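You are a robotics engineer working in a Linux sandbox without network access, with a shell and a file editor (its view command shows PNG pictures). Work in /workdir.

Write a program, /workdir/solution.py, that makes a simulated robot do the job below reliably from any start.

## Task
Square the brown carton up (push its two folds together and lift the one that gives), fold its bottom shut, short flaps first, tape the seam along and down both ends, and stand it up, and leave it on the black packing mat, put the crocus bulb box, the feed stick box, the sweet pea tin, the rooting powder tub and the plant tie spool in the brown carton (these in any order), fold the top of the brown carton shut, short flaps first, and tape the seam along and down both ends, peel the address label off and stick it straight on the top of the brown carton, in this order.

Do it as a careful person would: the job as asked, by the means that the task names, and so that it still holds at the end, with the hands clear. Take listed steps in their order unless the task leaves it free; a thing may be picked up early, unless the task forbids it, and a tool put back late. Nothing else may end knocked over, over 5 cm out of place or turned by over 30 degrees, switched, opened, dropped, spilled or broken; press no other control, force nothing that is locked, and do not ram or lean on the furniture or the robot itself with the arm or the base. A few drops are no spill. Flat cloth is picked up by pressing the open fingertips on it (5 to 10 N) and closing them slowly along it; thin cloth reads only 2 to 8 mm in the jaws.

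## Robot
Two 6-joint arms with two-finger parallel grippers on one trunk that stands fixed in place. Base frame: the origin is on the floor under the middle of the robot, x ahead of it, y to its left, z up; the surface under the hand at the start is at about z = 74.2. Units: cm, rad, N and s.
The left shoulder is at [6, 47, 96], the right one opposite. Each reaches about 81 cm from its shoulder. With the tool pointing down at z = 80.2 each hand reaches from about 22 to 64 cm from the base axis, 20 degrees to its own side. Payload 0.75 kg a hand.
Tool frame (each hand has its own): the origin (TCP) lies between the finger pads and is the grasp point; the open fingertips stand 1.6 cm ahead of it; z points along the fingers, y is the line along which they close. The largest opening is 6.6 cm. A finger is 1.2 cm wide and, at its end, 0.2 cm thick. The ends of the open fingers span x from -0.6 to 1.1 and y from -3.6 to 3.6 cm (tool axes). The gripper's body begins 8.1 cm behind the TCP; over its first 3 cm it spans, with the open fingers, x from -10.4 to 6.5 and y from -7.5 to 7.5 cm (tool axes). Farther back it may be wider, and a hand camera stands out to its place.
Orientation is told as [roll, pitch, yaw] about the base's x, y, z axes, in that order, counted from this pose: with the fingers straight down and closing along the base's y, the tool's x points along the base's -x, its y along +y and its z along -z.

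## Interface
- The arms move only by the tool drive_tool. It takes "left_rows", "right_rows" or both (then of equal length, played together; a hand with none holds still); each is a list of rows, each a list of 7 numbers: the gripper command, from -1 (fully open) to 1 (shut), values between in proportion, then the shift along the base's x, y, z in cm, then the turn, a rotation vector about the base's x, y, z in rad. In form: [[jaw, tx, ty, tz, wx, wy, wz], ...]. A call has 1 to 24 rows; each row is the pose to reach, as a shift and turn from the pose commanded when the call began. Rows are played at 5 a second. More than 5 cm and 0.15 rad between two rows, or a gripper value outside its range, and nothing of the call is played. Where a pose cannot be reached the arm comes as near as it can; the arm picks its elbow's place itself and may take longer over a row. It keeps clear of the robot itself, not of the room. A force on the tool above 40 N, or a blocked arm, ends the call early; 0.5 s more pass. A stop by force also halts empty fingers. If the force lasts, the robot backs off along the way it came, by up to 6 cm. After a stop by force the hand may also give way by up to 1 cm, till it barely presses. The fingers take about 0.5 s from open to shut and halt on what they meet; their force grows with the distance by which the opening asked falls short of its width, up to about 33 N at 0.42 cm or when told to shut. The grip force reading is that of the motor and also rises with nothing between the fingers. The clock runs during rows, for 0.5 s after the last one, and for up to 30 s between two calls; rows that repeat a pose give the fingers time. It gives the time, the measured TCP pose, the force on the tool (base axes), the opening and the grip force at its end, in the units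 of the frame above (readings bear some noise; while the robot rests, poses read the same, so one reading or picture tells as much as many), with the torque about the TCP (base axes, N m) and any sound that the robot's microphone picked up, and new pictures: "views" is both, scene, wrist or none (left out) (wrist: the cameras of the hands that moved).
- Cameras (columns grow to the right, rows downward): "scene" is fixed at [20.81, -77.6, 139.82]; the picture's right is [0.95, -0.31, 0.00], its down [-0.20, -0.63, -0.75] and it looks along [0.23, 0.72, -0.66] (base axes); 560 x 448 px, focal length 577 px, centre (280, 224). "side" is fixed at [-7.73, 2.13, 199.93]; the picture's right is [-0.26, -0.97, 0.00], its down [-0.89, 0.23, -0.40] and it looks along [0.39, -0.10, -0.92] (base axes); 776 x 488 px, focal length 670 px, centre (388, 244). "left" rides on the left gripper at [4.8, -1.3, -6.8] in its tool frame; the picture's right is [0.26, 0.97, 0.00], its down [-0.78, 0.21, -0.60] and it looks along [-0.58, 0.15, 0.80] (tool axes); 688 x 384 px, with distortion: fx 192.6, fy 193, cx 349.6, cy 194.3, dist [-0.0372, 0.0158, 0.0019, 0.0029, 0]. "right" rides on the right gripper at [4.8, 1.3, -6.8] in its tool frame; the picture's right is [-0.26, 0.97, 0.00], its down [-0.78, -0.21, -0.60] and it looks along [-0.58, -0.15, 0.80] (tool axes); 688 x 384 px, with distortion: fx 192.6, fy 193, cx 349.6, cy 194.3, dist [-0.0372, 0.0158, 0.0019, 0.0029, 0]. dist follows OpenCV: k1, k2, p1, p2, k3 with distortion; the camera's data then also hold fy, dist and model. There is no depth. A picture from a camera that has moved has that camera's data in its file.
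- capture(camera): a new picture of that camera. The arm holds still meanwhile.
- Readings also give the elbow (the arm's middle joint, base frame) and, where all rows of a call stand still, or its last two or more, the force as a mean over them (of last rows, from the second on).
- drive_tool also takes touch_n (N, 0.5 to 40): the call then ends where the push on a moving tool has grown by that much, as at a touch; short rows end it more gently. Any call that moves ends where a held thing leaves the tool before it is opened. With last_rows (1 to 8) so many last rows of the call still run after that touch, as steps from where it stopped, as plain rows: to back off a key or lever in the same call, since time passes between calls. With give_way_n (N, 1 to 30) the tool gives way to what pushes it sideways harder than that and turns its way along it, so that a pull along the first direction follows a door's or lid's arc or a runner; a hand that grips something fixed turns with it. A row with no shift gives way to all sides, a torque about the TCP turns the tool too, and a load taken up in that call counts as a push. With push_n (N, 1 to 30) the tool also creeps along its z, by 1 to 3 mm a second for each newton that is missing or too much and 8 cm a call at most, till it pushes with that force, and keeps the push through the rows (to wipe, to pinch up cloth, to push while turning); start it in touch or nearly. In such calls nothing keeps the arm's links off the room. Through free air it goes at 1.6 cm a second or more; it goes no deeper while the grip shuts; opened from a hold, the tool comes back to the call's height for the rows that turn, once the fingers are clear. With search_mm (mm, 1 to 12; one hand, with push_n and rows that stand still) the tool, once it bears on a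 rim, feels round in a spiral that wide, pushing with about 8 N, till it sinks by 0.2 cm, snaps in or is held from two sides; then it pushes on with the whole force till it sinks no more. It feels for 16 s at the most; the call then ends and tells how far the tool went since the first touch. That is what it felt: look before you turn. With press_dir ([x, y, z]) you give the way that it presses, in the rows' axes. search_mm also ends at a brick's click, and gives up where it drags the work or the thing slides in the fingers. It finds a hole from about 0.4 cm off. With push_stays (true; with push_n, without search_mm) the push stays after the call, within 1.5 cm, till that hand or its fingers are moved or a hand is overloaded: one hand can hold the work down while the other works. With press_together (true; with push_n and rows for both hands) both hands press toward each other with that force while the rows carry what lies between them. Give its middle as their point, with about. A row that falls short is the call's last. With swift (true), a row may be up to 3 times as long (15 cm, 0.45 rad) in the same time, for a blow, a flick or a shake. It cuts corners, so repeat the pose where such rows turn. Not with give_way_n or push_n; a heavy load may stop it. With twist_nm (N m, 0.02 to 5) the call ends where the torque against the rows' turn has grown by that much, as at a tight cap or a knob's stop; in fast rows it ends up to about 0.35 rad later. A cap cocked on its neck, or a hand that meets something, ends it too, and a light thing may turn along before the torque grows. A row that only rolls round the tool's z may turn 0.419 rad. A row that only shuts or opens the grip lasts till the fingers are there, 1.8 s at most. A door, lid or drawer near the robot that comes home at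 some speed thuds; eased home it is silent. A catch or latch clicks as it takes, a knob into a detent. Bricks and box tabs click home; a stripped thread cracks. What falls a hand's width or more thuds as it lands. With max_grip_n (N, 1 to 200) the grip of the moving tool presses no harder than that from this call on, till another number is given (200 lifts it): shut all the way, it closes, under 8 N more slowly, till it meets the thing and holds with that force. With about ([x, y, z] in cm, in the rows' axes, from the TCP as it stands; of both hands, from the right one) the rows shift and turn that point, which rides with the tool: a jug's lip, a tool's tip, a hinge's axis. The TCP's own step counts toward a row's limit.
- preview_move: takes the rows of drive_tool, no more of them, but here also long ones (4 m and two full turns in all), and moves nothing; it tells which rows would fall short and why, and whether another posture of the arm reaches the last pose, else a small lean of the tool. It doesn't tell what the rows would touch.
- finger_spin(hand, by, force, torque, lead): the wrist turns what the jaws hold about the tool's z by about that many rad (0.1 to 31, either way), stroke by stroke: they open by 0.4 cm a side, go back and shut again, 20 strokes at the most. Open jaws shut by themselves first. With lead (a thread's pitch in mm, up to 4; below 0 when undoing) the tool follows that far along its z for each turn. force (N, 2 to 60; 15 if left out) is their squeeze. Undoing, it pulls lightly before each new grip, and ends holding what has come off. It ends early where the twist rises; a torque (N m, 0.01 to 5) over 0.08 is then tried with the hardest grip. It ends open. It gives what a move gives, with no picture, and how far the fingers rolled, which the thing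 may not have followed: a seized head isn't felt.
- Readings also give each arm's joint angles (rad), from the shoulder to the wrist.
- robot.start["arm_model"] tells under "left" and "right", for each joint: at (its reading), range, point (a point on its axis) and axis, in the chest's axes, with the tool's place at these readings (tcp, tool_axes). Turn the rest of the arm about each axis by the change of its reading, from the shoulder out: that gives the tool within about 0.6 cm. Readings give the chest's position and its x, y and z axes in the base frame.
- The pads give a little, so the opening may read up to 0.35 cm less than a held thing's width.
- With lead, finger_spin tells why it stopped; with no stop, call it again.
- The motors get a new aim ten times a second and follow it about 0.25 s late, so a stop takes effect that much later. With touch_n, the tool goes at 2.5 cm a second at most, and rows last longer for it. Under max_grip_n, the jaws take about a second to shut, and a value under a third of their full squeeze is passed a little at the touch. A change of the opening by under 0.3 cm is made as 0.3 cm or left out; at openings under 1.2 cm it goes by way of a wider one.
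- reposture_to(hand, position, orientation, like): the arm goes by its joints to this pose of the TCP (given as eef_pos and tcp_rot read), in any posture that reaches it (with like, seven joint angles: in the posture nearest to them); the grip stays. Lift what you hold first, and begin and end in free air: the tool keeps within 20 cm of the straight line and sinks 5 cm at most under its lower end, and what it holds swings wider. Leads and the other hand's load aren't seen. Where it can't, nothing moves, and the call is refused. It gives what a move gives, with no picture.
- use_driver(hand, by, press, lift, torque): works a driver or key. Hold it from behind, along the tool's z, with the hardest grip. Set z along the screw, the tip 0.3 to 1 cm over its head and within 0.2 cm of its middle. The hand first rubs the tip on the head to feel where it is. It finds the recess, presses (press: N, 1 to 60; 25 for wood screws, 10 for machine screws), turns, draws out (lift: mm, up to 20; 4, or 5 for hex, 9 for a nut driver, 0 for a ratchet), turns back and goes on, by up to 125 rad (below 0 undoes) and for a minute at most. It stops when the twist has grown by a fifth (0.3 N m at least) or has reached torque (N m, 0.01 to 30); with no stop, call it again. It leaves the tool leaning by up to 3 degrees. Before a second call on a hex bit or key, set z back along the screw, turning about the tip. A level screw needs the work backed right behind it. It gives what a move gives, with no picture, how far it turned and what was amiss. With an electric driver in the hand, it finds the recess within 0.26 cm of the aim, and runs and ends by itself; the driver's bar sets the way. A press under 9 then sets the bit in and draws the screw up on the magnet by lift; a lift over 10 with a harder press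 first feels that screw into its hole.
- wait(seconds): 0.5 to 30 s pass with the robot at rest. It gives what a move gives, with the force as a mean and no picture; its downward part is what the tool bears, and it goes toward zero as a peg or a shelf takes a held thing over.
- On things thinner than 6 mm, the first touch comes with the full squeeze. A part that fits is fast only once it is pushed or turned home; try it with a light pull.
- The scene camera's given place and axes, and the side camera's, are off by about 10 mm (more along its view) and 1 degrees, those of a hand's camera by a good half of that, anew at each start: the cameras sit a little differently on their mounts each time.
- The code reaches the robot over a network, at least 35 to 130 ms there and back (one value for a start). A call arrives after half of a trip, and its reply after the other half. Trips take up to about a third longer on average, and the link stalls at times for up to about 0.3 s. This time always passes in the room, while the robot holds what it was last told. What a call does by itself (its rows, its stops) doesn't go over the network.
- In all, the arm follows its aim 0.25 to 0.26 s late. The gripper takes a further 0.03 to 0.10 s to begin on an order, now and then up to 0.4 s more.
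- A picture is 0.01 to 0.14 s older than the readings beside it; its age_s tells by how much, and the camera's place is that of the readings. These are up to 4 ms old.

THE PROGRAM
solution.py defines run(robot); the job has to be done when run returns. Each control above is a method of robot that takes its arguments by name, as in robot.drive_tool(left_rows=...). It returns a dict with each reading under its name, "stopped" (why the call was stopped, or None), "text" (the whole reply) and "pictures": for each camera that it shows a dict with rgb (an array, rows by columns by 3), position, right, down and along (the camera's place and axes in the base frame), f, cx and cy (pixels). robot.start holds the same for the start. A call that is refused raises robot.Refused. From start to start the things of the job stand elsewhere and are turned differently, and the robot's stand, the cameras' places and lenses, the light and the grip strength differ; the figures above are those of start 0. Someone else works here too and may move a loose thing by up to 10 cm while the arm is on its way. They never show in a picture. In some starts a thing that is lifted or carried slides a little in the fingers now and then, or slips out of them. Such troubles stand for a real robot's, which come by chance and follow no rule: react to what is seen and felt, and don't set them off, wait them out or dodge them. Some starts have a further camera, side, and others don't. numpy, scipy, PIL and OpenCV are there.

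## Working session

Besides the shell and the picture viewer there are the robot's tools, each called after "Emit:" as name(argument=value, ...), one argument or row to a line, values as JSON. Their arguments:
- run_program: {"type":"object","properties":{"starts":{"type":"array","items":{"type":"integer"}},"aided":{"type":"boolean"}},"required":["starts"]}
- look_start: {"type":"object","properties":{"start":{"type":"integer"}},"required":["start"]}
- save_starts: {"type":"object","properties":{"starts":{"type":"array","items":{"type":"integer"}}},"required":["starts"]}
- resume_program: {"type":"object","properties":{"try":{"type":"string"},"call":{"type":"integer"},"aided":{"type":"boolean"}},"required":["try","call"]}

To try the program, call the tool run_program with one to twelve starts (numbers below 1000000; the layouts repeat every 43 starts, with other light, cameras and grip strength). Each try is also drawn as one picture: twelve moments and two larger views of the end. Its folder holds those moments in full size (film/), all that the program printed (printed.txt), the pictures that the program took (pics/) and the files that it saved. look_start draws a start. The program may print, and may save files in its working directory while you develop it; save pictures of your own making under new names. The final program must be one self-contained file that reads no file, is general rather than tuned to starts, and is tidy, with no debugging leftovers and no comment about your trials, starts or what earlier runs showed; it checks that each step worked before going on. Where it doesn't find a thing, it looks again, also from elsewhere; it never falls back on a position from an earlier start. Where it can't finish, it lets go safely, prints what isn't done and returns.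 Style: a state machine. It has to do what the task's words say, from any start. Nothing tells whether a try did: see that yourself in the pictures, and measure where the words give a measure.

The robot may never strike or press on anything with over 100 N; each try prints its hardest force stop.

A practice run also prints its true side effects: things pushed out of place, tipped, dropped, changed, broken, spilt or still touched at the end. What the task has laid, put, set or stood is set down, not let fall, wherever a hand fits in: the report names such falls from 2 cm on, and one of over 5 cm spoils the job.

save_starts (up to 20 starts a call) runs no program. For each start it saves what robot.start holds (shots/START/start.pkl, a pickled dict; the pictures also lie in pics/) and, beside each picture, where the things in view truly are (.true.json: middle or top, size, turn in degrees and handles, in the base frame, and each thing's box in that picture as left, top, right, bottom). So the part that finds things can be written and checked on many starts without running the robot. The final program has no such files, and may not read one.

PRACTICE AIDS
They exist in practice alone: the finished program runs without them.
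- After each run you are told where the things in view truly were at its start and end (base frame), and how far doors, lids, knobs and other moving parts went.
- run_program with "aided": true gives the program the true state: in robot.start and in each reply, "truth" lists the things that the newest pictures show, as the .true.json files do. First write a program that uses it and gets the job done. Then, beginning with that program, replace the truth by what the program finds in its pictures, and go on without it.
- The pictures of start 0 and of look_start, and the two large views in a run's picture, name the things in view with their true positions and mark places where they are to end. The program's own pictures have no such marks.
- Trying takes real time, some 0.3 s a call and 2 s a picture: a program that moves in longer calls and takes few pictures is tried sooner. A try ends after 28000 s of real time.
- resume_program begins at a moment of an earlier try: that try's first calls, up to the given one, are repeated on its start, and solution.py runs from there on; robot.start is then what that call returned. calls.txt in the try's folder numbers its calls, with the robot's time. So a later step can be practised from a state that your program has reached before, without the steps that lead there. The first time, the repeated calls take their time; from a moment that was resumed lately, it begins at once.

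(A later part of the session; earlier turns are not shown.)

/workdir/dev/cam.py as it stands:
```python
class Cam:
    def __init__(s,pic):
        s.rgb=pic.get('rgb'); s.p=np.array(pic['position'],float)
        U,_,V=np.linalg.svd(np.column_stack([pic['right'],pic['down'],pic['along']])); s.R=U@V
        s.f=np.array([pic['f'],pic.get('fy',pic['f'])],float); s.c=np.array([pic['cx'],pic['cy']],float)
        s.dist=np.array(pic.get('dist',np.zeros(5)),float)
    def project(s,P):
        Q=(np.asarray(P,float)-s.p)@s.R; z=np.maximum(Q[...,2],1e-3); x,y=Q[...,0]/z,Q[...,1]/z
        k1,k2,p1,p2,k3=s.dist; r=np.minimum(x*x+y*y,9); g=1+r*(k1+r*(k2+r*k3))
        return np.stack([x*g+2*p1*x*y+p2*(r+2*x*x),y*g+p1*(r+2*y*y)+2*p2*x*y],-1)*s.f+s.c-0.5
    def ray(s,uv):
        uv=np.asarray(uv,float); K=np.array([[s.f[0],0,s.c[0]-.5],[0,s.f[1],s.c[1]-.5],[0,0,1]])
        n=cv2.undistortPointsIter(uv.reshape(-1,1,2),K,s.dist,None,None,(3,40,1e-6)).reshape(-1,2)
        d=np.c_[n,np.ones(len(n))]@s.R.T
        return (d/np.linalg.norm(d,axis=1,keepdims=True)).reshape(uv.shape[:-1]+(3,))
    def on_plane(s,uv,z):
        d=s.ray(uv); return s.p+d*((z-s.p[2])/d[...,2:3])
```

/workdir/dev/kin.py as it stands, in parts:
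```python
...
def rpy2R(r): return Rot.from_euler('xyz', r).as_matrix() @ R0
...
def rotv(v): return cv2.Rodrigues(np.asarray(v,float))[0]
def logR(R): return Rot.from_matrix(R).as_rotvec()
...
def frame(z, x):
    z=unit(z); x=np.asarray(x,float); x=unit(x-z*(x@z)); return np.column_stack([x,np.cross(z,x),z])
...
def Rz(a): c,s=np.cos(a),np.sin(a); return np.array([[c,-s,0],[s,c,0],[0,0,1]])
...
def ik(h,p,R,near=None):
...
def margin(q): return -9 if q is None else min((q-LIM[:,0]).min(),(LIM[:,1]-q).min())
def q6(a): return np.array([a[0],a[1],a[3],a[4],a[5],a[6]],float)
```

View /workdir/start0/pics/000_scene.png

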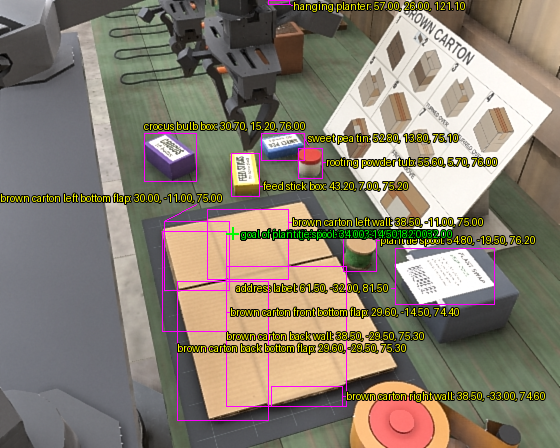

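View /workdir/start0/pics/000_side.png

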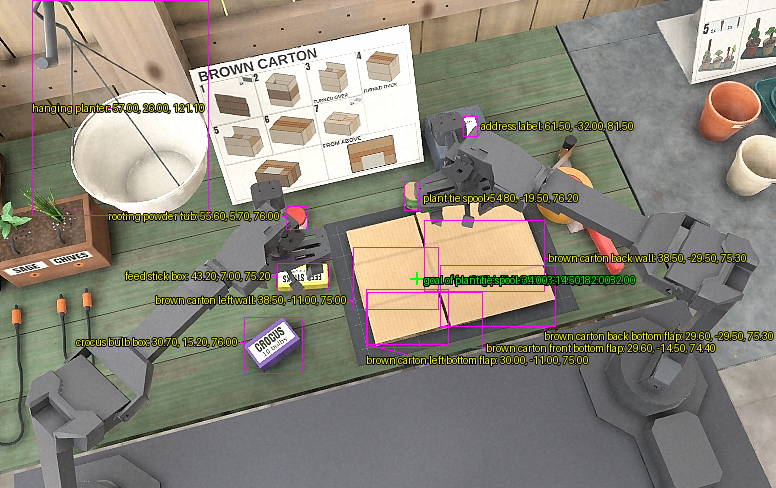

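```bash
cd /workdir; cat dev/e5.py; cat dev/e4.py; cat runs/014_start21/calls.txt | head -40; python -c "
import pickle
s=pickle.load(open('shots/21/start.pkl','rb'))
print([k for k in s.keys()])
print(s['text'])
"; cat shots/21/pics/*side*.true.json | head -c 5000
```

```text
def run(robot):
    b=Bot(robot)
    RL=frame([0,-np.sin(rad(20)),-np.cos(rad(20))],Y)
    b.go('left',V(38.5,4,82),RL,jaw=-1,say=0); b.go('left',V(38.5,2,78),RL,fix=1,say=0)
    b.rel('left',[0,0,-4],touch_n=5,step=0.5); b.rel('left',[0,0,-1.5])
    R=frame([np.sin(rad(14)),0,-np.cos(rad(14))],Y)
    off=R[:,2]*1.6+R[:,1]*3.3*(-np.sign(R[0,1]))
    tip=V(24.5,-15,74.2)
    b.go('right',tip-off+8*Z,R,jaw=-1,say=0)
    b.go('right',tip-off+2*Z,R,fix=2,say=0)
    b.rel('right',[0,0,-3],touch_n=5,step=0.5); b.rel('right',[0,0,0.3],say=0)
    b.snap('side')
    for i in range(8):
        b.rel('right',[0.5,0,0],step=0.25,say=0); print(b.pose('right')[0]+off,b.force('right'),b.T('brown carton')['centre'])
        if (b.cmd['right'][0]-b.pose('right')[0])[0]>1.2: break
    for d in ([0.0,0,1],[0.1,0,1],[0.4,0,1],[0.8,0,1]):
        b.rel('right',d,step=0.4,say=0); b.show()
    b.snap('right','scene')
def run(robot):
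    b=Bot(robot)
    TIP=1.6
    b.snap('side')
    for la,ra,F,hR in [(21,11,22,0),(28,18,22,0),(14,4,22,0),(28,4,22,0),(21,11,22,0.8)]:
        t=b.T('brown carton'); a=rad(t['yaw']+90); Rc=Rz(a); c=V(*t['centre'][:2],74.2)
        u=Rc@Y
        RL=Rc@frame([0,-np.sin(rad(la)),-np.cos(rad(la))],[0,1,0])
        RR=Rc@frame([0,np.sin(rad(ra)),-np.cos(rad(ra))],[0,1,0])
        tipL=c+u*12.3; tipR=c-u*27.7
        b.go('left',tipL+[0,0,4]-RL[:,2]*TIP,RL,jaw=-0.6,say=0)
        b.go('right',tipR+[0,0,4]-RR[:,2]*TIP,RR,jaw=-0.6,say=0)
        b.go('left',tipL+[0,0,2]-RL[:,2]*TIP,RL,fix=1,say=0)
        b.go('right',tipR+[0,0,2]-RR[:,2]*TIP,RR,fix=1,say=0)
        b.rel('left',[0,0,-4],touch_n=5,step=0.5,say=0)
        b.rel('right',[0,0,-4],touch_n=5,step=0.5,say=0)
        if hR: b.rel('right',[0,0,hR],fix=2,say=0)
        b.rel('left',-u-0.3*Z,say=0); b.rel('right',u,say=0)
        for i in range(12):
            b.play({'left':b.line('left',[(b.cmd['left'][0]-0.4*u,None)],0.2),'right':b.line('right',[(b.cmd['right'][0]+0.4*u,None)],0.2)})
            if b.last['stopped'] or b.force('left')[1]-b.force('right')[1]>2*F: break
        print((la,ra,hR),b.pose('left')[0],b.force('left'),b.pose('right')[0],b.force('right'))
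        o=[]
        for i in range(4):
            b.rel('right',[0,0.1,0.8],step=0.3,say=0); o.append((b.T('brown carton')['tilt'],(b.T('brown carton left wall')or b.T('brown carton right wall'))['now'],round(b.force('right')[1])))
        print(o)
        if o[-1][1]>5: break
        b.rel('right',-u*4-Z*2,say=0); b.rel('left',u*3,say=0)
        b.rel('right',Z*3,say=0); b.rel('left',Z*3,say=0)
    b.snap('scene')
1 2.4 s drive_tool
2 4.5 s drive_tool
3 4.6 s preview_move
4 4.8 s preview_move
5 5.0 s preview_move
6 5.1 s preview_move
7 5.2 s preview_move
8 5.3 s preview_move
9 5.5 s preview_move
10 5.6 s preview_move
11 5.8 s preview_move
12 5.9 s preview_move
13 6.0 s preview_move
14 6.2 s preview_move
15 10.0 s drive_tool
16 11.1 s drive_tool
17 12.1 s drive_tool
18 13.6 s drive_tool
19 14.4 s drive_tool
20 17.9 s drive_tool
21 18.9 s drive_tool
22 20.1 s drive_tool
23 21.8 s drive_tool
24 22.7 s drive_tool
25 24.1 s drive_tool
26 24.2 s capture
27 25.0 s drive_tool
28 26.3 s drive_tool
29 27.5 s drive_tool
30 28.8 s drive_tool
31 30.2 s drive_tool
32 30.4 s capture
33 30.5 s capture
['stopped', 'text', 'clock', 'left_eef_pos', 'left_tcp_rot', 'left_contact_force', 'left_ft_torque', 'left_gripper_width', 'left_gripper_force', 'left_joint angles', 'left_elbow', 'right_eef_pos', 'right_tcp_rot', 'right_contact_force', 'right_ft_torque', 'right_gripper_width', 'right_gripper_force', 'right_joint angles', 'right_elbow', 'chest position', 'chest axes', 'pictures', 'arm_model']
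clock: 0.0
left_eef_pos: [35.62, 21.85, 100.42]
left_tcp_rot: [0.014, 0.018, -0.003]
left_contact_force: [0.1, 0.0, -1.3]
left_ft_torque: [-0.02, -0.01, 0.02]
left_gripper_width: 6.59
left_gripper_force: 0.1
left_joint angles: [0.703, 0.124, 0.0, 1.602, 0.002, 1.436, 0.698]
left_elbow: [13.3, 40.79, 125.0]
right_eef_pos: [28.35, -5.28, 104.82]
right_tcp_rot: [-0.019, 0.013, 0.007]
right_contact_force: [-0.6, 0.1, 1.2]
right_ft_torque: [-0.02, -0.01, 0.01]
right_gripper_width: 6.59
right_gripper_force: 0.0
right_joint angles: [1.079, 0.435, 0.0, 0.998, 0.002, 1.73, 1.072]
right_elbow: [14.52, -31.09, 120.7]
chest position: [-0.0, -0.01, 95.99]
chest axes: [[1.0, 0.0, 0.0], [0.0, 1.0, 0.0], [0.0, 0.0, 1.0]]
{"time_s": 0.0, "things": [{"name": "brown carton", "centre": [38.5, 0.5, 74.4], "size": [22.0, 10.1, 0.4], "yaw": -90.0, "tilt": 0, "foot_top_z": [74.2, 74.5]}, {"name": "black packing mat", "top": [38.5, -7.0, 74.2], "size": [44.0, 30.0], "yaw": 90.0}, {"name": "crocus bulb box", "centre": [33.4, 27.2, 76.0], "size": [9.0, 5.5, 4.0], "yaw": -89.0, "tilt": 0, "foot_top_z": [74.0, 78.0], "box": [290, 320, 342, 377]}, {"name": "brown carton inside", "top": [34.0, 0.5, 82.0], "size": [20.8, 13.8], "yaw": -90.0}, {"name": "feed stick box", "centre": [42.5, 24.8, 75.2], "size": [10.0, 4.5, 2.4], "yaw": -70.0, "tilt": 0, "foot_top_z": [74.0, 76.4]}, {"name": "sweet pea tin", "centre": [54.4, 19.2, 75.1], "size": [7.5, 5.0, 2.2], "yaw": -37.0, "tilt": 0, "foot_top_z": [74.0, 76.2], "box": [279, 201, 308, 235]}, {"name": "rooting powder tub", "centre": [56.6, 27.4, 76.0], "size": [4.4, 4.4, 4.0], "yaw": -85.0, "tilt": 0, "foot_top_z": [74.0, 78.0], "box": [228, 221, 257, 248]}, {"name": "plant tie spool", "centre": [56.5, 3.4, 76.0], "size": [4.5, 4.5, 4.0], "yaw": 29.0, "tilt":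 0, "foot_top_z": [74.0, 78.0], "box": [348, 152, 374, 184]}, {"name": "address label", "centre": [61.5, -17.0, 81.5], "size": [7.6, 11.4, 0.0], "yaw": -90.0, "tilt": 0, "foot_top_z": [81.4, 81.6], "box": [409, 44, 479, 113]}, {"name": "hanging planter", "centre": [57.0, 41.0, 121.1], "size": [21.2, 21.2, 43.8], "yaw": 90.0, "tilt": 0, "foot_top_z": [99.2, 143.0], "box": [0, 121, 160, 308]}, {"name": "brown carton front bottom flap", "centre": [29.6, 0.5, 74.4], "handles": [[26.6, 4.1, 74.4]], "moves": "turns", "axis": [0.0, 1.0, 0.0], "pivot": [33.4, 0.5, 74.4], "now": 0.0, "shut_open": [90.0, 0.0], "box": [394, 256, 515, 337]}, {"name": "brown carton back bottom flap", "centre": [29.6, -14.5, 75.3], "handles": [[26.6, -18.1, 75.3]], "moves": "turns", "axis": [0.0, -1.0, 0.0], "pivot": [33.4, -14.5, 75.3], "now": 0.0, "shut_open": [90.0, 0.0], "box": [464, 213, 588, 291]}, {"name": "brown carton left wall", "centre": [38.5, 4.0, 75.0], "moves": "turns", "axis": [-1.0, 0.0, 0.0], "pivot": [38.5, -3.5, 75.1], "now": 2.0, "shut_open": [90.0, 0.0], "box": [360, 210, 461, 299]}, {"name": "brown carton left bottom flap", "centre": [30.0, 4.0, 75.0], "handles": [[27.0, 1.6, 75.1]], "moves": "turns", "axis": [0.0, -1.0, 0.03], "pivot": [33.8, 4.0, 75.0], "now": 0.0, "shut_open": [90.0, 0.0], "box": [390, 254, 483, 335]}, {"name": "brown carton back wall", "centre": [38.5, -14.5, 75.3], "moves": "turns", "axis": [-1.0, 0.0, 0.0], "pivot": [38.5, -25.5, 75.1], "now": 178.0, "shut_open": [90.0, 0.0], "box": [431, 160, 526, 256]}, {"name": "brown carton left top flap", "centre": [47.0, 4.0, 75.0], "handles": [[50.0, 4.0, 75.0]], "moves": "turns", "axis": [0.0, 1.0, -0.03], "pivot": [43.2, 4.0, 75.0], "now": 0.0, "shut_open": [90.0, 0.0], "box": [340, 177, 431, 252]}]}
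```

```bash
cd /workdir; ls runs/004_start0/pics | head -50; ls shots/21/pics; cat tools/m.py; cat tools/common.py; nproc; free -g
```

```text
000_left.json
000_left.png
000_right.json
000_right.png
000_scene.json
000_scene.png
000_side.json
000_side.png
002_right.json
002_right.png
003_right.json
003_right.png
005_right.json
005_right.png
006_right.json
006_right.png
009_side.json
009_side.png
010_scene.json
010_scene.png
000_left.json
000_left.png
000_left.true.json
000_right.json
000_right.png
000_right.true.json
000_scene.json
000_scene.png
000_scene.true.json
000_side.json
000_side.png
000_side.true.json
#!/usr/bin/env python3
# m.py out.png cols scale files...
import sys,cv2,numpy as np,os
out,n,sc=sys.argv[1],int(sys.argv[2]),float(sys.argv[3])
ims=[]
for f in sys.argv[4:]:
    crop=None
    if '@' in f: f,c=f.split('@'); crop=[int(v) for v in c.split(',')]
    im=cv2.imread(f)
    if crop: im=im[crop[1]:crop[3],crop[0]:crop[2]]
    im=cv2.resize(im,None,fx=sc,fy=sc,interpolation=cv2.INTER_CUBIC if sc>1 else cv2.INTER_AREA)
    cv2.putText(im,os.path.basename(f)[:-4],(5,18),0,0.6,(0,255,255),2); ims.append(im)
H=max(i.shape[0] for i in ims);W=max(i.shape[1] for i in ims)
rows=(len(ims)+n-1)//n
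M=np.zeros((rows*H,n*W,3),np.uint8)
for k,i in enumerate(ims): M[k//n*H:k//n*H+i.shape[0],k%n*W:k%n*W+i.shape[1]]=i
cv2.imwrite(out,M)
import sys,pickle,json,glob,os
sys.path[:0]=['/workdir/dev','/workdir/tools']
exec(open('/workdir/dev/kin.py').read()); exec(open('/workdir/dev/cam.py').read())
np.set_printoptions(suppress=True,linewidth=200,precision=2)
def loadpic(f):
    d=json.load(open(f[:-4]+'.json')); d['rgb']=cv2.imread(f)[:,:,::-1].copy(); return d
def poly(im,c,P,col=(0,0,255),closed=True,sc=1):
    P=np.array(P,float)
    if closed: P=np.vstack([P,P[:1]])
    for a,b in zip(P[:-1],P[1:]):
        L=a+(b-a)*np.linspace(0,1,30)[:,None]; L=L[((L-c.p)@c.R[:,2])>1]
        if len(L)>1:
            uv=(c.project(L)+0.5)*sc-0.5; uv=uv[np.abs(uv).max(1)<3000]
            if len(uv)>1: cv2.polylines(im,[(uv*16).astype(np.int32)],False,col,1,cv2.LINE_AA,4)
2
               total        used        free      shared  buff/cache   available
Mem:               3           0           3           0           0           3
Swap:              0           0           0
```

```bash
cd /workdir; cat > dev/bot1.py <<'EOF'
np.set_printoptions(suppress=True,linewidth=200,precision=2)
HANDS=('left','right')
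X,Y,Z=np.eye(3)
def V(*a): return np.array(a,float)
def rad(d): return np.radians(d)
TIP=V(0,0,1.6)
class Bot:
    def __init__(s, robot):
        s.r=robot; s.last=robot.start; s.truth=robot.start.get('truth',[])
        s.cmd={h:s.pose(h) for h in HANDS}
        s.jaw={h:(1.0 if s.last[h+'_gripper_force']>3 else float(np.clip(1-2*s.last[h+'_gripper_width']/6.6,-1,1))) for h in HANDS}
        s.n=0; s.pics=dict(robot.start.get('pictures',{}))
    def pose(s,h): return np.array(s.last[h+'_eef_pos'],float), rpy2R(s.last[h+'_tcp_rot'])
    def at(s,h,off=TIP):
        p,R=s.pose(h); return p+R@off
    def q(s,h): return q6(s.last[h+'_joint angles'])
    def force(s,h): return np.array(s.last[h+'_contact_force'])
    def width(s,h): return s.last[h+'_gripper_width']
    def play(s,paths,**kw):
        n=max(len(v) for v in paths.values())
        paths={h:v+[v[-1]]*(n-len(v)) for h,v in paths.items()}
        for h,v in paths.items():
            q=s.q(h)
            for k,(j,p,R) in enumerate(v):
                q2=ik(h,p,R,q)
                if margin(q2)<0 or np.abs(q2-q).max()>0.7: print('  !! IK',h,k,p,q2); break
                q=q2
        for a in range(0,n,24):
            rows={h+'_rows':[[float(j),*map(float,p-s.cmd[h][0]),*map(float,logR(R@s.cmd[h][1].T))] for j,p,R in v[a:a+24]] for h,v in paths.items()}
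            k=dict(kw)
            if a+24<n: k.pop('views',None)
            s.last=s.r.drive_tool(**rows,**k); s.n+=1
            s.truth=s.last.get('truth',s.truth); s.pics.update(s.last.get('pictures',{}))
            for h,v in paths.items():
                j,p,R=v[a:a+24][-1]; s.cmd[h]=(p,R); s.jaw[h]=j
            extra={k:v for k,v in s.last.items() if not k.startswith(('left_','right_','chest','right joints allow','left joints allow')) and not k.startswith('stop') and k not in('text','clock','truth','pictures','stopped')}
            if extra: print('  ++',s.n,str(extra)[:300])
            if s.last['stopped']:
                'as much as was asked' in s.last['stopped'] or print('  STOP',s.n,s.last['stopped'][:150])
                for h in paths: s.cmd[h]=s.pose(h)
                return False
        return True
    def line(s,h,wps,step=3.0,rstep=0.12,jaw=None,off=np.zeros(3)):
        p0,Ra=s.cmd[h]; p0=p0+Ra@off; out=[]; j=s.jaw[h] if jaw is None else jaw
        for p,R in wps:
            p=p0 if p is None else np.array(p,float); R=Ra if R is None else R
            w=logR(R@Ra.T); a=np.linalg.norm(w); n=max(1,int(np.ceil(max((np.linalg.norm(p-p0)+a*np.linalg.norm(off))/step,a/rstep))))
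            for k in range(1,n+1):
                Rk=rotv(w*k/n)@Ra; out.append((j,p0+(p-p0)*k/n-Rk@off,Rk))
            p0,Ra=p,R
        return out
    def go(s,h,p=None,R=None,jaw=None,step=3.0,rstep=0.12,hold=0,fix=0,say=False,off=np.zeros(3),tol=0.12,**kw):
        path=s.line(h,[(p,R)],step,rstep,jaw,off); path+=path[-1:]*hold
        j,p,R=path[-1]
        ok=s.play({h:path},**kw)
        for i in range(fix):
            a,A=s.pose(h); c,C=s.cmd[h]
            e=p+R@off-a-A@off
            if np.linalg.norm(e)<tol: break
            C2=rotv(0.7*logR(R@A.T))@C
            s.play({h:[(j,c+C@off+e*0.8-C2@off,C2)]})
        if say:
            a,A=s.pose(h); print('#%d'%s.n,h,'at',a+A@off,'err',a+A@off-p-R@off,np.round(np.degrees(logR(A@R.T))),'F',s.force(h),'w',s.width(h))
        return ok
    def rel(s,h,d,**kw): return s.go(h,s.cmd[h][0]+np.array(d,float),**kw)
    def both(s,dl,dr,step=1.0,**kw):
        return s.play({h:s.line(h,[(s.cmd[h][0]+np.array(d,float),None)],step) for h,d in zip(HANDS,(dl,dr))},**kw)
    def snap(s,*cams):
        for c in cams:
            r=s.r.capture(camera=c); s.n+=1; s.truth=r.get('truth',s.truth); s.pics.update(r['pictures'])
        return r
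    def T(s,name):
        for t in s.truth:
            if t['name']==name: return t
    def show(s,tag='',names=('brown carton',)):
        o=[]
        for t in s.truth:
            n=t['name']
            if n in names: o.append('_%s %s y%d t%d'%(n.split()[-1],t['centre'],t['yaw'],t['tilt']))
            elif 'now' in t: o.append('%s:%d'%(''.join(w[0] for w in n.split()[2:]),t['now']))
        print('#%d'%s.n,tag,' '.join(sorted(o)))
    def wall(s):
        for n,f in (('left',1),('right',1),('back',-1)):
            t=s.T('brown carton %s wall'%n)
            if t: return t['now'] if f>0 else 180-t['now']
EOF
cat > mk <<'EOF'
#!/bin/sh
cd /workdir; cat dev/kin.py dev/cam.py dev/bot1.py "$@" > solution.py; python -m py_compile solution.py
EOF
cat > dev/e6.py <<'EOF'
def run(robot):
    b=Bot(robot)
    b.snap('side')
    EDGE=V(0.6,0,1.6)
    for zA,zC in [(0.3,0.95),(0.3,0.75),(0.3,1.15),(0.1,0.95)]:
        t=b.T('brown carton'); a=rad(t['yaw']+90); Rc=Rz(a); c=V(*t['centre'][:2],74.2)
        u=Rc@Y
        RL=Rc@frame([0,-np.sin(rad(20)),-np.cos(rad(20))],[0,-1,0])
        RR=Rc@frame([0,np.sin(rad(19)),-np.cos(rad(19))],[0,1,0])
        tipL=c+u*12; tipR=c-u*27
        b.go('left',tipL+4*Z,RL,jaw=-0.6,off=EDGE)
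        b.go('right',tipR+4*Z,RR,jaw=-0.6,off=EDGE)
        z0={}
        for h,tp,R in (('left',tipL,RL),('right',tipR,RR)):
            b.go(h,tp+1.5*Z,R,fix=2,off=EDGE)
            b.rel(h,[0,0,-3],touch_n=4,step=0.4)
            z0[h]=b.at(h,EDGE)[2]
        print('z0',z0)
        b.go('left',V(*tipL[:2],z0['left']+zA-0.41),RL,off=EDGE,fix=3,tol=0.06)
        b.go('right',V(*tipR[:2],z0['right']+zC-0.39),RR,off=EDGE,fix=3,tol=0.06)
        zt={'left':z0['left']+zA-0.41,'right':z0['right']+zC-0.39}
        for i in range(14):
            e={h:np.clip(zt[h]-b.at(h,EDGE)[2],-0.2,0.2) for h in HANDS}
            b.both(-0.3*u+e['left']*Z,0.3*u+e['right']*Z,0.3)
            gap=(b.at('left',EDGE)-b.at('right',EDGE))@u
            if b.force('left')[1]-b.force('right')[1]>2*14: break
        print((zA,zC),[round(b.at(h,EDGE)[2]-z0[h]+0.4,2) for h in HANDS],'gap',round(gap,2),b.force('left'),b.force('right'))
        b.rel('right',3*Z+0.1*u,step=0.5)
        o=[]
        for i in range(10):
            ok=b.both(-0.3*u,0.3*u+0.2*Z,0.3)
            o.append((b.T('brown carton')['tilt'],b.wall(),round(b.force('left')[1]),round(b.force('right')[1])))
            if not ok or b.wall()>6 or np.linalg.norm(b.force('left'))>34 or np.linalg.norm(b.force('right'))>34: break
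        print(o)
        b.snap('left','right')
        if o[-1][1]>5: break
        b.rel('right',-Z*3.5,step=1); b.both(u*4,-u*4,1); b.both(Z*3,Z*3,2)
    b.snap('scene')
EOF
./mk dev/e6.py
```

```text
(no output)
```

Emit:
run_program(
  starts=[21],
  aided=true,
)

```text
start 21: the program ran to its end; ended at 188 s after 181 calls; force stops 9, the hardest at 50 N; side effects: none; picture: runs/017_start21/film.png
truly, at the start (base frame, cm): brown carton middle [38.5, 0.5, 74.4], turned -90.0 degrees; black packing mat top [38.5, -7.0, 74.2], turned 90.0 degrees; crocus bulb box middle [33.4, 27.2, 76.0], turned -89.0 degrees; brown carton inside top [34.0, 0.5, 82.0], turned -90.0 degrees; feed stick box middle [42.5, 24.8, 75.2], turned -70.0 degrees; sweet pea tin middle [54.4, 19.2, 75.1], turned -37.0 degrees; rooting powder tub middle [56.6, 27.4, 76.0], turned -85.0 degrees; plant tie spool middle [56.5, 3.4, 76.0], turned 29.0 degrees; address label middle [61.5, -17.0, 81.5], turned -90.0 degrees; hanging planter middle [57.0, 41.0, 121.1], turned 90.0 degrees; brown carton front bottom flap middle [29.6, 0.5, 74.4], turned to 0.0 degrees (shut 90.0, open 0.0); brown carton back bottom flap middle [29.6, -14.5, 75.3], turned to 0.0 degrees (shut 90.0, open 0.0); brown carton left wall middle [38.5, 4.0, 75.0], turned to 2.0 degrees (shut 90.0, open 0.0); brown carton left bottom flap middle [30.0, 4.0, 75.0], turned to 0.0 degrees (shut 90.0, open 0.0); brown carton back wall middle [38.5, -14.5, 75.3], turned to 178.0 degrees (shut 90.0, open 0.0); brown carton left top flap middle [47.0, 4.0, 75.0], turned to 0.0 degrees (shut 90.0, open 0.0)
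truly, at the end (base frame, cm): brown carton middle [39.9, -11.0, 74.4], turned -86.0 degrees; black packing mat top [38.5, -7.0, 74.2], turned 90.0 degrees; crocus bulb box middle [33.4, 27.2, 76.0], turned -89.0 degrees; brown carton inside top [35.4, -11.2, 82.0], turned -86.0 degrees; feed stick box middle [42.5, 24.8, 75.2], turned -70.0 degrees; sweet pea tin middle [54.4, 19.2, 75.1], turned -37.0 degrees; rooting powder tub middle [56.6, 27.4, 76.0], turned -85.0 degrees; plant tie spool middle [56.5, 3.4, 76.0], turned 29.0 degrees; address label middle [61.5, -17.0, 81.5], turned -90.0 degrees; brown carton back wall middle [40.9, -25.9, 75.3], turned to 178.0 degrees (shut 90.0, open 0.0); brown carton left wall middle [39.7, -7.5, 75.0], turned to 2.0 degrees (shut 90.0, open 0.0); brown carton back bottom flap middle [32.0, -26.5, 75.3], turned to 0.0 degrees (shut 90.0, open 0.0); red tape gun middle [45.5, -41.3, 76.9], turned -17.0 degrees; brown carton left top flap middle [48.1, -6.9, 75.0], turned to 0.0 degrees (shut 90.0, open 0.0); brown carton back top flap middle [49.7, -25.3, 75.3], turned to 0.0 degrees (shut 90.0, open 0.0); brown carton left bottom flap middle [31.2, -8.0, 75.0], turned to 0.0 degrees (shut 90.0, open 0.0)
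truly, parts that move: brown carton front bottom flap turns from 90 (shut) to 0 (open) degrees: 0 at the start, 0 to 0 on the way, 0 at the end; brown carton back bottom flap turns from 90 (shut) to 0 (open) degrees: 0 at the start, 0 to 0 on the way, 0 at the end; brown carton left wall turns from 90 (shut) to 0 (open) degrees: 2 at the start, 2 to 2 on the way, 2 at the end; brown carton left bottom flap turns from 90 (shut) to 0 (open) degrees: 0 at the start, 0 to 0 on the way, 0 at the end; brown carton back wall turns from 90 (shut) to 0 (open) degrees: 178 at the start, 178 to 178 on the way, 178 at the end; brown carton left top flap turns from 90 (shut) to 0 (open) degrees: 0 at the start, 0 to 0 on the way, 0 at the end; brown carton front top flap turns from 90 (shut) to 0 (open) degrees: 0 at the start, 0 to 0 on the way, 0 at the end; brown carton back top flap turns from 90 (shut) to 0 (open) degrees: 0 at the start, 0 to 0 on the way, 0 at the end
 stop); the commanded pose is now the mea
  STOP 32 stopped in row 2 (left hand): the force on the tool passed its limit at 40 N (the readings are from after the stop); the commanded pose is now the mea
(0.3, 0.95) [np.float64(0.49), np.float64(0.94)] gap 35.07 [-2.8  1.9  2.6] [-2.1 -0.9  1. ]
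[(0, 2.0, 7, -1), (0, 2.0, 6, -1), (0, 2.0, 7, -2), (0, 2.0, 7, -1), (0, 2.0, 8, -1), (0, 2.0, 7, -1), (0, 2.0, 9, -1), (0, 2.0, 9, -1), (0, 2.0, 9, -1), (0, 2.0, 10, 0)]
  STOP 57 stopped in row 1 (right hand): the force on the tool passed its limit at 40 N (the readings are from after the stop); the commanded pose is now the me
z0 {'left': np.float64(74.7194181770734), 'right': np.float64(76.18681587430133)}
  STOP 76 stopped in row 2 (left hand): the force on the tool passed its limit at 40 N (the readings are from after the stop); the commanded pose is now the mea
(0.3, 0.75) [np.float64(0.39), np.float64(0.72)] gap 33.64 [-6.8 11.1  8. ] [-6.3 -2.6  1.2]
[(0, 2.0, 11, -2), (0, 2.0, 11, -1), (0, 2.0, 10, -1), (0, 2.0, 9, -1), (0, 2.0, 9, -2), (0, 2.0, 11, -2), (0, 2.0, 11, -2), (0, 2.0, 9, -1), (0, 2.0, 13, -1), (0, 2.0, 10, 0)]
  STOP 104 stopped in row 1 (right hand): the force on the tool passed its limit at 50 N (the readings are from after the stop); the commanded pose is now the me
z0 {'left': np.float64(74.7338582573734), 'right': np.float64(78.32985629942183)}
(0.3, 1.15) [np.float64(0.41), np.float64(1.22)] gap 34.26 [-13.7  25.3  25.6] [-4.5 -2.9  1. ]
  STOP 127 stopped in row 2 (left hand): the force on the tool passed its limit at 40 N (the readings are from after the stop); the commanded pose is now the mea
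[(0, 2.0, 1, -1)]
  STOP 140 stopped in row 1 (right hand): the force on the tool passed its limit at 46 N (the readings are from after the stop); the commanded pose is now the me
z0 {'left': np.float64(74.78389206228053), 'right': np.float64(77.97620219570881)}
  STOP 154 stopped in row 2 (left hand): the force on the tool passed its limit at 40 N (the readings are from after the stop); the commanded pose is now the mea
  STOP 163 stopped in row 2 (left hand): the force on the tool passed its limit at 40 N (the readings are from after the stop); the commanded pose is now the mea
(0.1, 0.95) [np.float64(0.38), np.float64(0.99)] gap 33.75 [-6.8  8.8  3. ] [ 0.  -0.5  1.6]
[(0, 2.0, 7, -1), (0, 2.0, 8, -1), (0, 2.0, 10, -1), (0, 2.0, 10, -1), (0, 2.0, 10, 0), (0, 2.0, 10, -1), (0, 2.0, 10, 0), (0, 2.0, 10, -1), (0, 2.0, 12, -2), (0, 2.0, 10, -1)]
```

```bash
cd /workdir; cat runs/017_start21/printed.txt | cut -c1-220 | head -20; ls runs/017_start21/pics runs/017_start21/film
```

```text
z0 {'left': np.float64(74.66611100203303), 'right': np.float64(75.39620802862409)}
  STOP 24 stopped in row 2 (left hand): the force on the tool passed its limit at 40 N (the readings are from after the stop); the commanded pose is now the mea
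  STOP 32 stopped in row 2 (left hand): the force on the tool passed its limit at 40 N (the readings are from after the stop); the commanded pose is now the mea
(0.3, 0.95) [np.float64(0.49), np.float64(0.94)] gap 35.07 [-2.8  1.9  2.6] [-2.1 -0.9  1. ]
[(0, 2.0, 7, -1), (0, 2.0, 6, -1), (0, 2.0, 7, -2), (0, 2.0, 7, -1), (0, 2.0, 8, -1), (0, 2.0, 7, -1), (0, 2.0, 9, -1), (0, 2.0, 9, -1), (0, 2.0, 9, -1), (0, 2.0, 10, 0)]
  STOP 57 stopped in row 1 (right hand): the force on the tool passed its limit at 40 N (the readings are from after the stop); the commanded pose is now the me
z0 {'left': np.float64(74.7194181770734), 'right': np.float64(76.18681587430133)}
  STOP 76 stopped in row 2 (left hand): the force on the tool passed its limit at 40 N (the readings are from after the stop); the commanded pose is now the mea
(0.3, 0.75) [np.float64(0.39), np.float64(0.72)] gap 33.64 [-6.8 11.1  8. ] [-6.3 -2.6  1.2]
[(0, 2.0, 11, -2), (0, 2.0, 11, -1), (0, 2.0, 10, -1), (0, 2.0, 9, -1), (0, 2.0, 9, -2), (0, 2.0, 11, -2), (0, 2.0, 11, -2), (0, 2.0, 9, -1), (0, 2.0, 13, -1), (0, 2.0, 10, 0)]
  STOP 104 stopped in row 1 (right hand): the force on the tool passed its limit at 50 N (the readings are from after the stop); the commanded pose is now the me
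z0 {'left': np.float64(74.7338582573734), 'right': np.float64(78.32985629942183)}
(0.3, 1.15) [np.float64(0.41), np.float64(1.22)] gap 34.26 [-13.7  25.3  25.6] [-4.5 -2.9  1. ]
  STOP 127 stopped in row 2 (left hand): the force on the tool passed its limit at 40 N (the readings are from after the stop); the commanded pose is now the mea
[(0, 2.0, 1, -1)]
  STOP 140 stopped in row 1 (right hand): the force on the tool passed its limit at 46 N (the readings are from after the stop); the commanded pose is now the me
z0 {'left': np.float64(74.78389206228053), 'right': np.float64(77.97620219570881)}
  STOP 154 stopped in row 2 (left hand): the force on the tool passed its limit at 40 N (the readings are from after the stop); the commanded pose is now the mea
  STOP 163 stopped in row 2 (left hand): the force on the tool passed its limit at 40 N (the readings are from after the stop); the commanded pose is now the mea
(0.1, 0.95) [np.float64(0.38), np.float64(0.99)] gap 33.75 [-6.8  8.8  3. ] [ 0.  -0.5  1.6]
runs/017_start21/film:
00_0s.png
01_18s.png
02_34s.png
03_44s.png
04_60s.png
05_76s.png
06_93s.png
07_109s.png
08_129s.png
09_145s.png
10_170s.png
11_188s.png

runs/017_start21/pics:
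000_left.json
000_left.png
000_right.json
000_right.png
000_scene.json
000_scene.png
000_side.json
000_side.png
001_side.json
001_side.png
054_left.json
054_left.png
055_right.json
055_right.png
110_left.json
110_left.png
111_right.json
111_right.png
151_left.json
151_left.png
152_right.json
152_right.png
205_left.json
205_left.png
206_right.json
206_right.png
210_scene.json
210_scene.png
```

View /workdir/runs/017_start21/film.png

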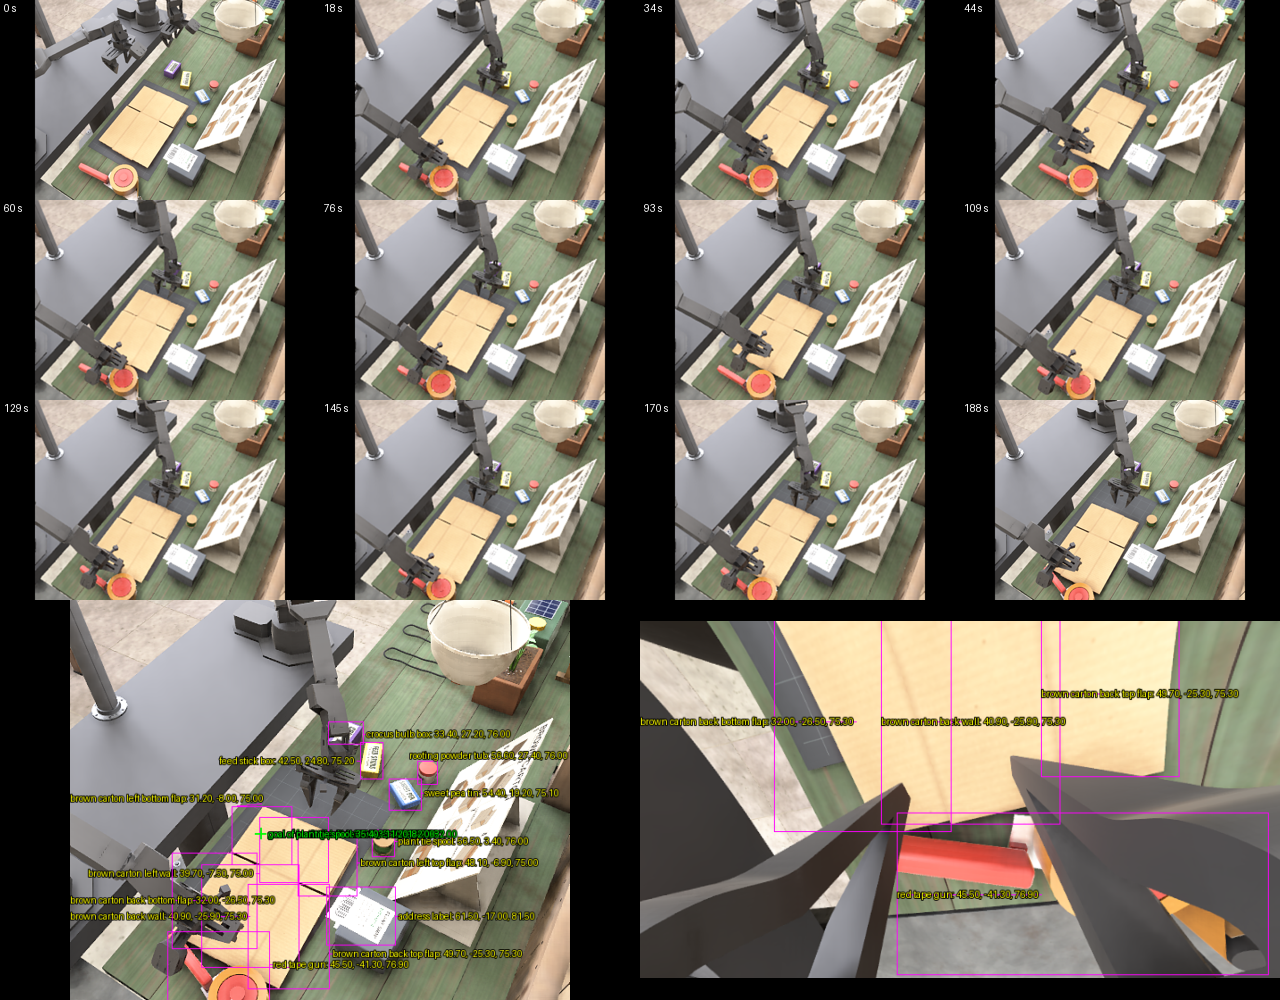

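```bash
cd /workdir; cat > dev/e6.py <<'EOF'
def run(robot):
    b=Bot(robot)
    b.snap('side')
    EDGE=V(0.6,0,1.6)
    for zC in [0.95,0.7,1.1]:
        t=b.T('brown carton'); a=rad(t['yaw']+90); Rc=Rz(a); c=V(*t['centre'][:2],74.2)
        u=Rc@Y
        RL=Rc@frame([0,-np.sin(rad(18)),-np.cos(rad(18))],[0,-1,0])
        RR=Rc@frame([0,np.sin(rad(14)),-np.cos(rad(14))],[0,1,0])
        tipL=c+u*13; tipR=c-u*27
        b.go('left',tipL+4*Z,RL,jaw=-0.6,off=EDGE)
        b.go('right',tipR+4*Z,RR,jaw=-0.6,off=EDGE)
        z0={}
        for h,tp,R in (('left',tipL,RL),('right',tipR,RR)):
            b.go(h,tp+1.5*Z,R,fix=2,off=EDGE)
            b.rel(h,[0,0,-3],touch_n=4,step=0.4)
            z0[h]=round(b.at(h,EDGE)[2],2)
        print('z0',z0)
        zt=z0['right']+zC-0.29
        b.go('right',V(*tipR[:2],zt),RR,off=EDGE,fix=3,tol=0.06)
        for i in range(20):
            e=np.clip(zt-b.at('right',EDGE)[2],-0.1,0.1)
            b.rel('right',0.4*u+e*Z,step=0.2)
            gap=(b.at('left',EDGE)-b.at('right',EDGE))@u
            if b.force('right')[1]<-12: break
        print(zC,[round(b.at(h,EDGE)[2]-z0[h]+0.3,2) for h in HANDS],'gap',round(gap,2),b.force('left'),b.force('right'))
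        b.snap('left','right')
        b.rel('right',3*Z+0.1*u,step=0.5)
        o=[]
        for i in range(12):
            ok=b.both(-0.25*u,0.3*u+0.2*Z,0.3)
            o.append((b.T('brown carton')['tilt'],b.wall(),round(b.force('left')[1]),round(b.force('right')[1])))
            if not ok or b.wall()>6 or np.linalg.norm(b.force('left'))>35 or np.linalg.norm(b.force('right'))>35: break
        print(o)
        b.snap('left','right')
        if o[-1][1]>5: break
        b.rel('right',-Z*3.5,step=1); b.both(u*4,-u*4,1); b.both(Z*3,Z*3,2)
    b.snap('scene')
EOF
./mk dev/e6.py
```

```text
(no output)
```

Emit:
run_program(
  starts=[21],
  aided=true,
)

```text
start 21: the program ran to its end; ended at 179 s after 164 calls; force stops 0; side effects: none; picture: runs/018_start21/film.png
truly, at the start (base frame, cm): brown carton middle [38.5, 0.5, 74.4], turned -90.0 degrees; black packing mat top [38.5, -7.0, 74.2], turned 90.0 degrees; crocus bulb box middle [33.4, 27.2, 76.0], turned -89.0 degrees; brown carton inside top [34.0, 0.5, 82.0], turned -90.0 degrees; feed stick box middle [42.5, 24.8, 75.2], turned -70.0 degrees; sweet pea tin middle [54.4, 19.2, 75.1], turned -37.0 degrees; rooting powder tub middle [56.6, 27.4, 76.0], turned -85.0 degrees; plant tie spool middle [56.5, 3.4, 76.0], turned 29.0 degrees; address label middle [61.5, -17.0, 81.5], turned -90.0 degrees; hanging planter middle [57.0, 41.0, 121.1], turned 90.0 degrees; brown carton front bottom flap middle [29.6, 0.5, 74.4], turned to 0.0 degrees (shut 90.0, open 0.0); brown carton back bottom flap middle [29.6, -14.5, 75.3], turned to 0.0 degrees (shut 90.0, open 0.0); brown carton left wall middle [38.5, 4.0, 75.0], turned to 2.0 degrees (shut 90.0, open 0.0); brown carton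 left bottom flap middle [30.0, 4.0, 75.0], turned to 0.0 degrees (shut 90.0, open 0.0); brown carton back wall middle [38.5, -14.5, 75.3], turned to 178.0 degrees (shut 90.0, open 0.0); brown carton left top flap middle [47.0, 4.0, 75.0], turned to 0.0 degrees (shut 90.0, open 0.0)
truly, at the end (base frame, cm): brown carton middle [39.0, -1.7, 74.4], turned -93.0 degrees; black packing mat top [38.5, -7.0, 74.2], turned 90.0 degrees; crocus bulb box middle [33.4, 27.2, 76.0], turned -89.0 degrees; brown carton inside top [34.5, -1.4, 82.0], turned -93.0 degrees; feed stick box middle [42.5, 24.8, 75.2], turned -70.0 degrees; sweet pea tin middle [54.4, 19.2, 75.1], turned -37.0 degrees; rooting powder tub middle [56.6, 27.4, 76.0], turned -85.0 degrees; plant tie spool middle [56.5, 3.4, 76.0], turned 29.0 degrees; address label middle [61.5, -17.0, 81.5], turned -90.0 degrees; brown carton back wall middle [38.1, -16.6, 75.3], turned to 178.0 degrees (shut 90.0, open 0.0); brown carton back bottom flap middle [29.3, -16.2, 75.3], turned to 0.0 degrees (shut 90.0, open 0.0); brown carton back top flap middle [47.0, -17.1, 75.3], turned to 0.0 degrees (shut 90.0, open 0.0); brown carton left wall middle [39.1, 1.8, 75.0], turned to 2.0 degrees (shut 90.0, open 0.0); brown carton left bottom flap middle [30.7, 2.3, 75.0], turned to 0.0 degrees (shut 90.0, open 0.0); brown carton left top flap middle [47.6, 1.4, 75.0], turned to 0.0 degrees (shut 90.0, open 0.0); red tape gun middle [42.9, -36.1, 76.9], turned 5.0 degrees
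truly, parts that move: brown carton front bottom flap turns from 90 (shut) to 0 (open) degrees: 0 at the start, 0 to 0 on the way, 0 at the end; brown carton back bottom flap turns from 90 (shut) to 0 (open) degrees: 0 at the start, 0 to 0 on the way, 0 at the end; brown carton left wall turns from 90 (shut) to 0 (open) degrees: 2 at the start, 2 to 2 on the way, 2 at the end; brown carton left bottom flap turns from 90 (shut) to 0 (open) degrees: 0 at the start, 0 to 0 on the way, 0 at the end; brown carton back wall turns from 90 (shut) to 0 (open) degrees: 178 at the start, 178 to 178 on the way, 178 at the end; brown carton left top flap turns from 90 (shut) to 0 (open) degrees: 0 at the start, 0 to 0 on the way, 0 at the end; brown carton front top flap turns from 90 (shut) to 0 (open) degrees: 0 at the start, 0 to 0 on the way, 0 at the end; brown carton back top flap turns from 90 (shut) to 0 (open) degrees: 0 at the start, 0 to 0 on the way, 0 at the end
z0 {'left': np.float64(74.69), 'right': np.float64(74.87)}
0.95 [np.float64(0.31), np.float64(1.03)] gap 32.36 [-0.6  0.4 -0.5] [-5.5 -4.1  2. ]
[(0, 2.0, 3, -1), (0, 2.0, 4, -1), (0, 2.0, 5, -1), (0, 2.0, 4, -2), (0, 2.0, 5, -2), (0, 2.0, 5, -2), (0, 2.0, 5, -1), (0, 2.0, 5, -2), (0, 2.0, 6, -2), (0, 2.0, 6, -3), (0, 2.0, 6, -2), (0, 2.0, 6, -2)]
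z0 {'left': np.float64(74.67), 'right': np.float64(75.34)}
0.7 [np.float64(0.3), np.float64(0.71)] gap 32.61 [-0.1  0.4  0.9] [-5.1 -4.1  1.5]
[(0, 2.0, 4, -1), (0, 2.0, 5, -2), (0, 2.0, 4, -1), (0, 2.0, 4, 0), (0, 2.0, 5, -2), (0, 2.0, 6, -2), (0, 2.0, 4, -1), (0, 2.0, 6, -2), (0, 2.0, 6, -2), (0, 2.0, 6, -2), (0, 2.0, 5, -3), (0, 2.0, 6, -3)]
z0 {'left': np.float64(74.69), 'right': np.float64(75.43)}
1.1 [np.float64(0.3), np.float64(1.09)] gap 32.32 [-0.2  0.2  0.6] [-5.3 -5.   2.1]
[(0, 2.0, 2, -2), (0, 2.0, 5, -1), (0, 2.0, 5, -2), (0, 2.0, 4, -2), (0, 2.0, 5, -2), (0, 2.0, 6, -1), (0, 2.0, 6, -2), (0, 2.0, 5, -2), (0, 2.0, 5, -1), (0, 2.0, 6, -1), (0, 2.0, 6, -2), (0, 2.0, 6, -3)]
```

```bash
cd /workdir; ls runs/018_start21/pics | grep png; P=runs/018_start21/pics; python tools/m.py tmp/a.png 2 1 $(ls $P/*right.png | sed -n 2,3p) $(ls $P/*left.png | sed -n 2,3p)
```

```text
000_left.png
000_right.png
000_scene.png
000_side.png
001_side.png
044_left.png
045_right.png
061_left.png
062_right.png
107_left.png
109_right.png
125_left.png
126_right.png
169_left.png
170_right.png
186_left.png
187_right.png
191_scene.png
```

View /workdir/tmp/a.png

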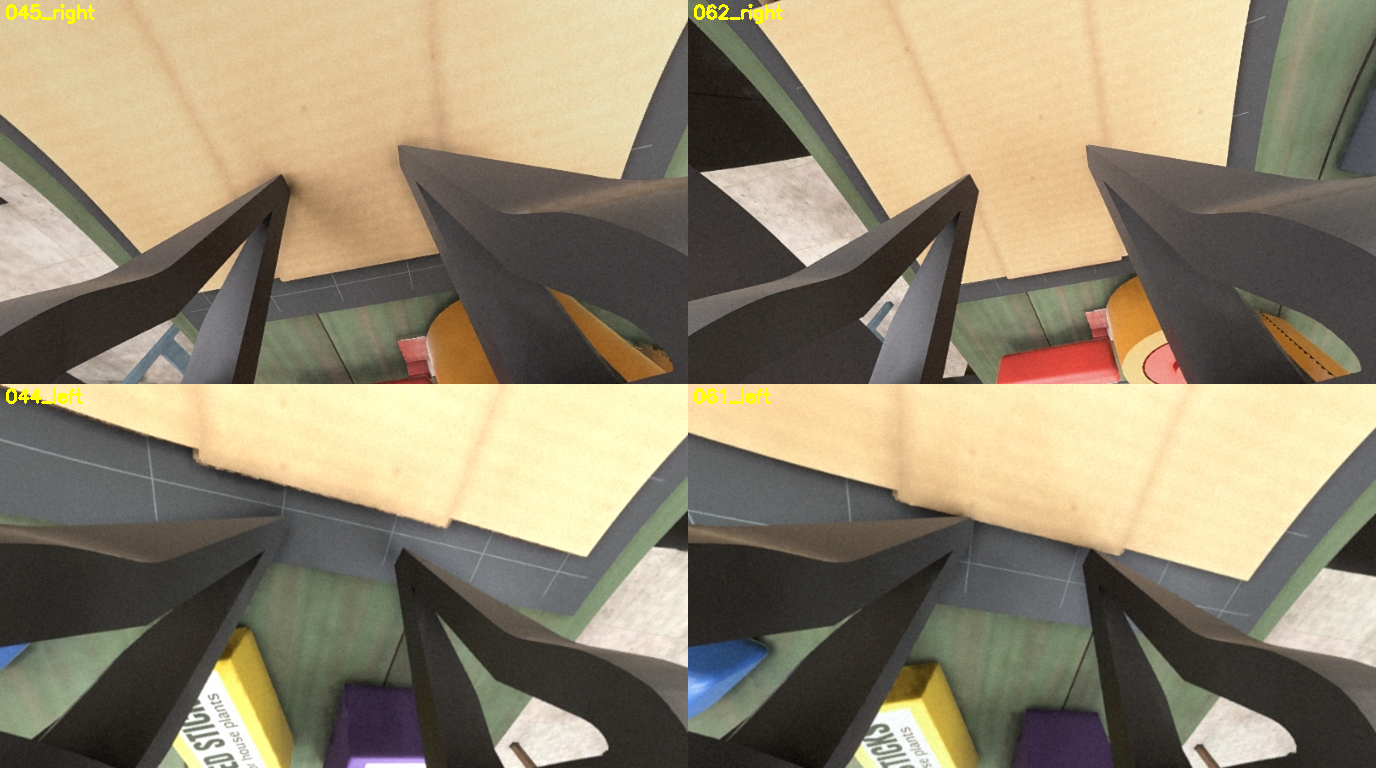

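```bash
cd /workdir; cat > dev/e6.py <<'EOF'
def run(robot):
    b=Bot(robot)
    b.snap('side')
    E={'left':V(0.6,0,1.6),'right':V(0,-3.3,1.6)}
    for zC in [0.95,0.7,1.1]:
        t=b.T('brown carton'); a=rad(t['yaw']+90); Rc=Rz(a); c=V(*t['centre'][:2],74.2)
        u=Rc@Y
        RL=Rc@frame([0,-np.sin(rad(18)),-np.cos(rad(18))],[0,-1,0])
        RR=Rc@frame([0,np.sin(rad(14)),-np.cos(rad(14))],[-1,0,0])
        tipL=c+u*12.6; tipR=c-u*27.2
        b.go('left',tipL+4*Z,RL,jaw=-0.6,off=E['left'])
        b.go('right',tipR+4*Z,RR,jaw=-1,off=E['right'])
        z0={}
        for h,tp,R in (('left',tipL,RL),('right',tipR,RR)):
            b.go(h,tp+1.5*Z,R,fix=2,off=E[h])
            b.rel(h,[0,0,-3],touch_n=4,step=0.4)
            z0[h]=round(float(b.at(h,E[h])[2]),2)
        print('z0',z0)
        zt=z0['right']+zC-0.05
        b.go('right',V(*tipR[:2],zt),RR,off=E['right'],fix=3,tol=0.06)
        for i in range(16):
            e=np.clip(zt-b.at('right',E['right'])[2],-0.1,0.1)
            b.rel('right',0.4*u+e*Z,step=0.2)
            gap=(b.at('left',E['left'])-b.at('right',E['right']))@u
            if b.force('right')[1]<-12: break
        print(zC,[round(float(b.at(h,E[h])[2]-z0[h]),2) for h in HANDS],'gap',round(gap,2),b.force('left'),b.force('right'))
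        b.snap('left','right')
        if b.force('right')[1]<-12:
          b.rel('right',3*Z+0.1*u,step=0.5)
          o=[]
          for i in range(12):
            ok=b.both(-0.25*u,0.3*u+0.2*Z,0.3)
            o.append((b.T('brown carton')['tilt'],b.wall(),round(b.force('left')[1]),round(b.force('right')[1])))
            if not ok or b.wall()>6 or np.linalg.norm(b.force('left'))>35 or np.linalg.norm(b.force('right'))>35: break
          print(o)
          b.snap('left','right')
          if o[-1][1]>5: break
          b.rel('right',-Z*3.5,step=1)
        b.both(u*4,-u*4,1); b.both(Z*3,Z*3,2)
    b.snap('scene')
EOF
./mk dev/e6.py
```

```text
(no output)
```

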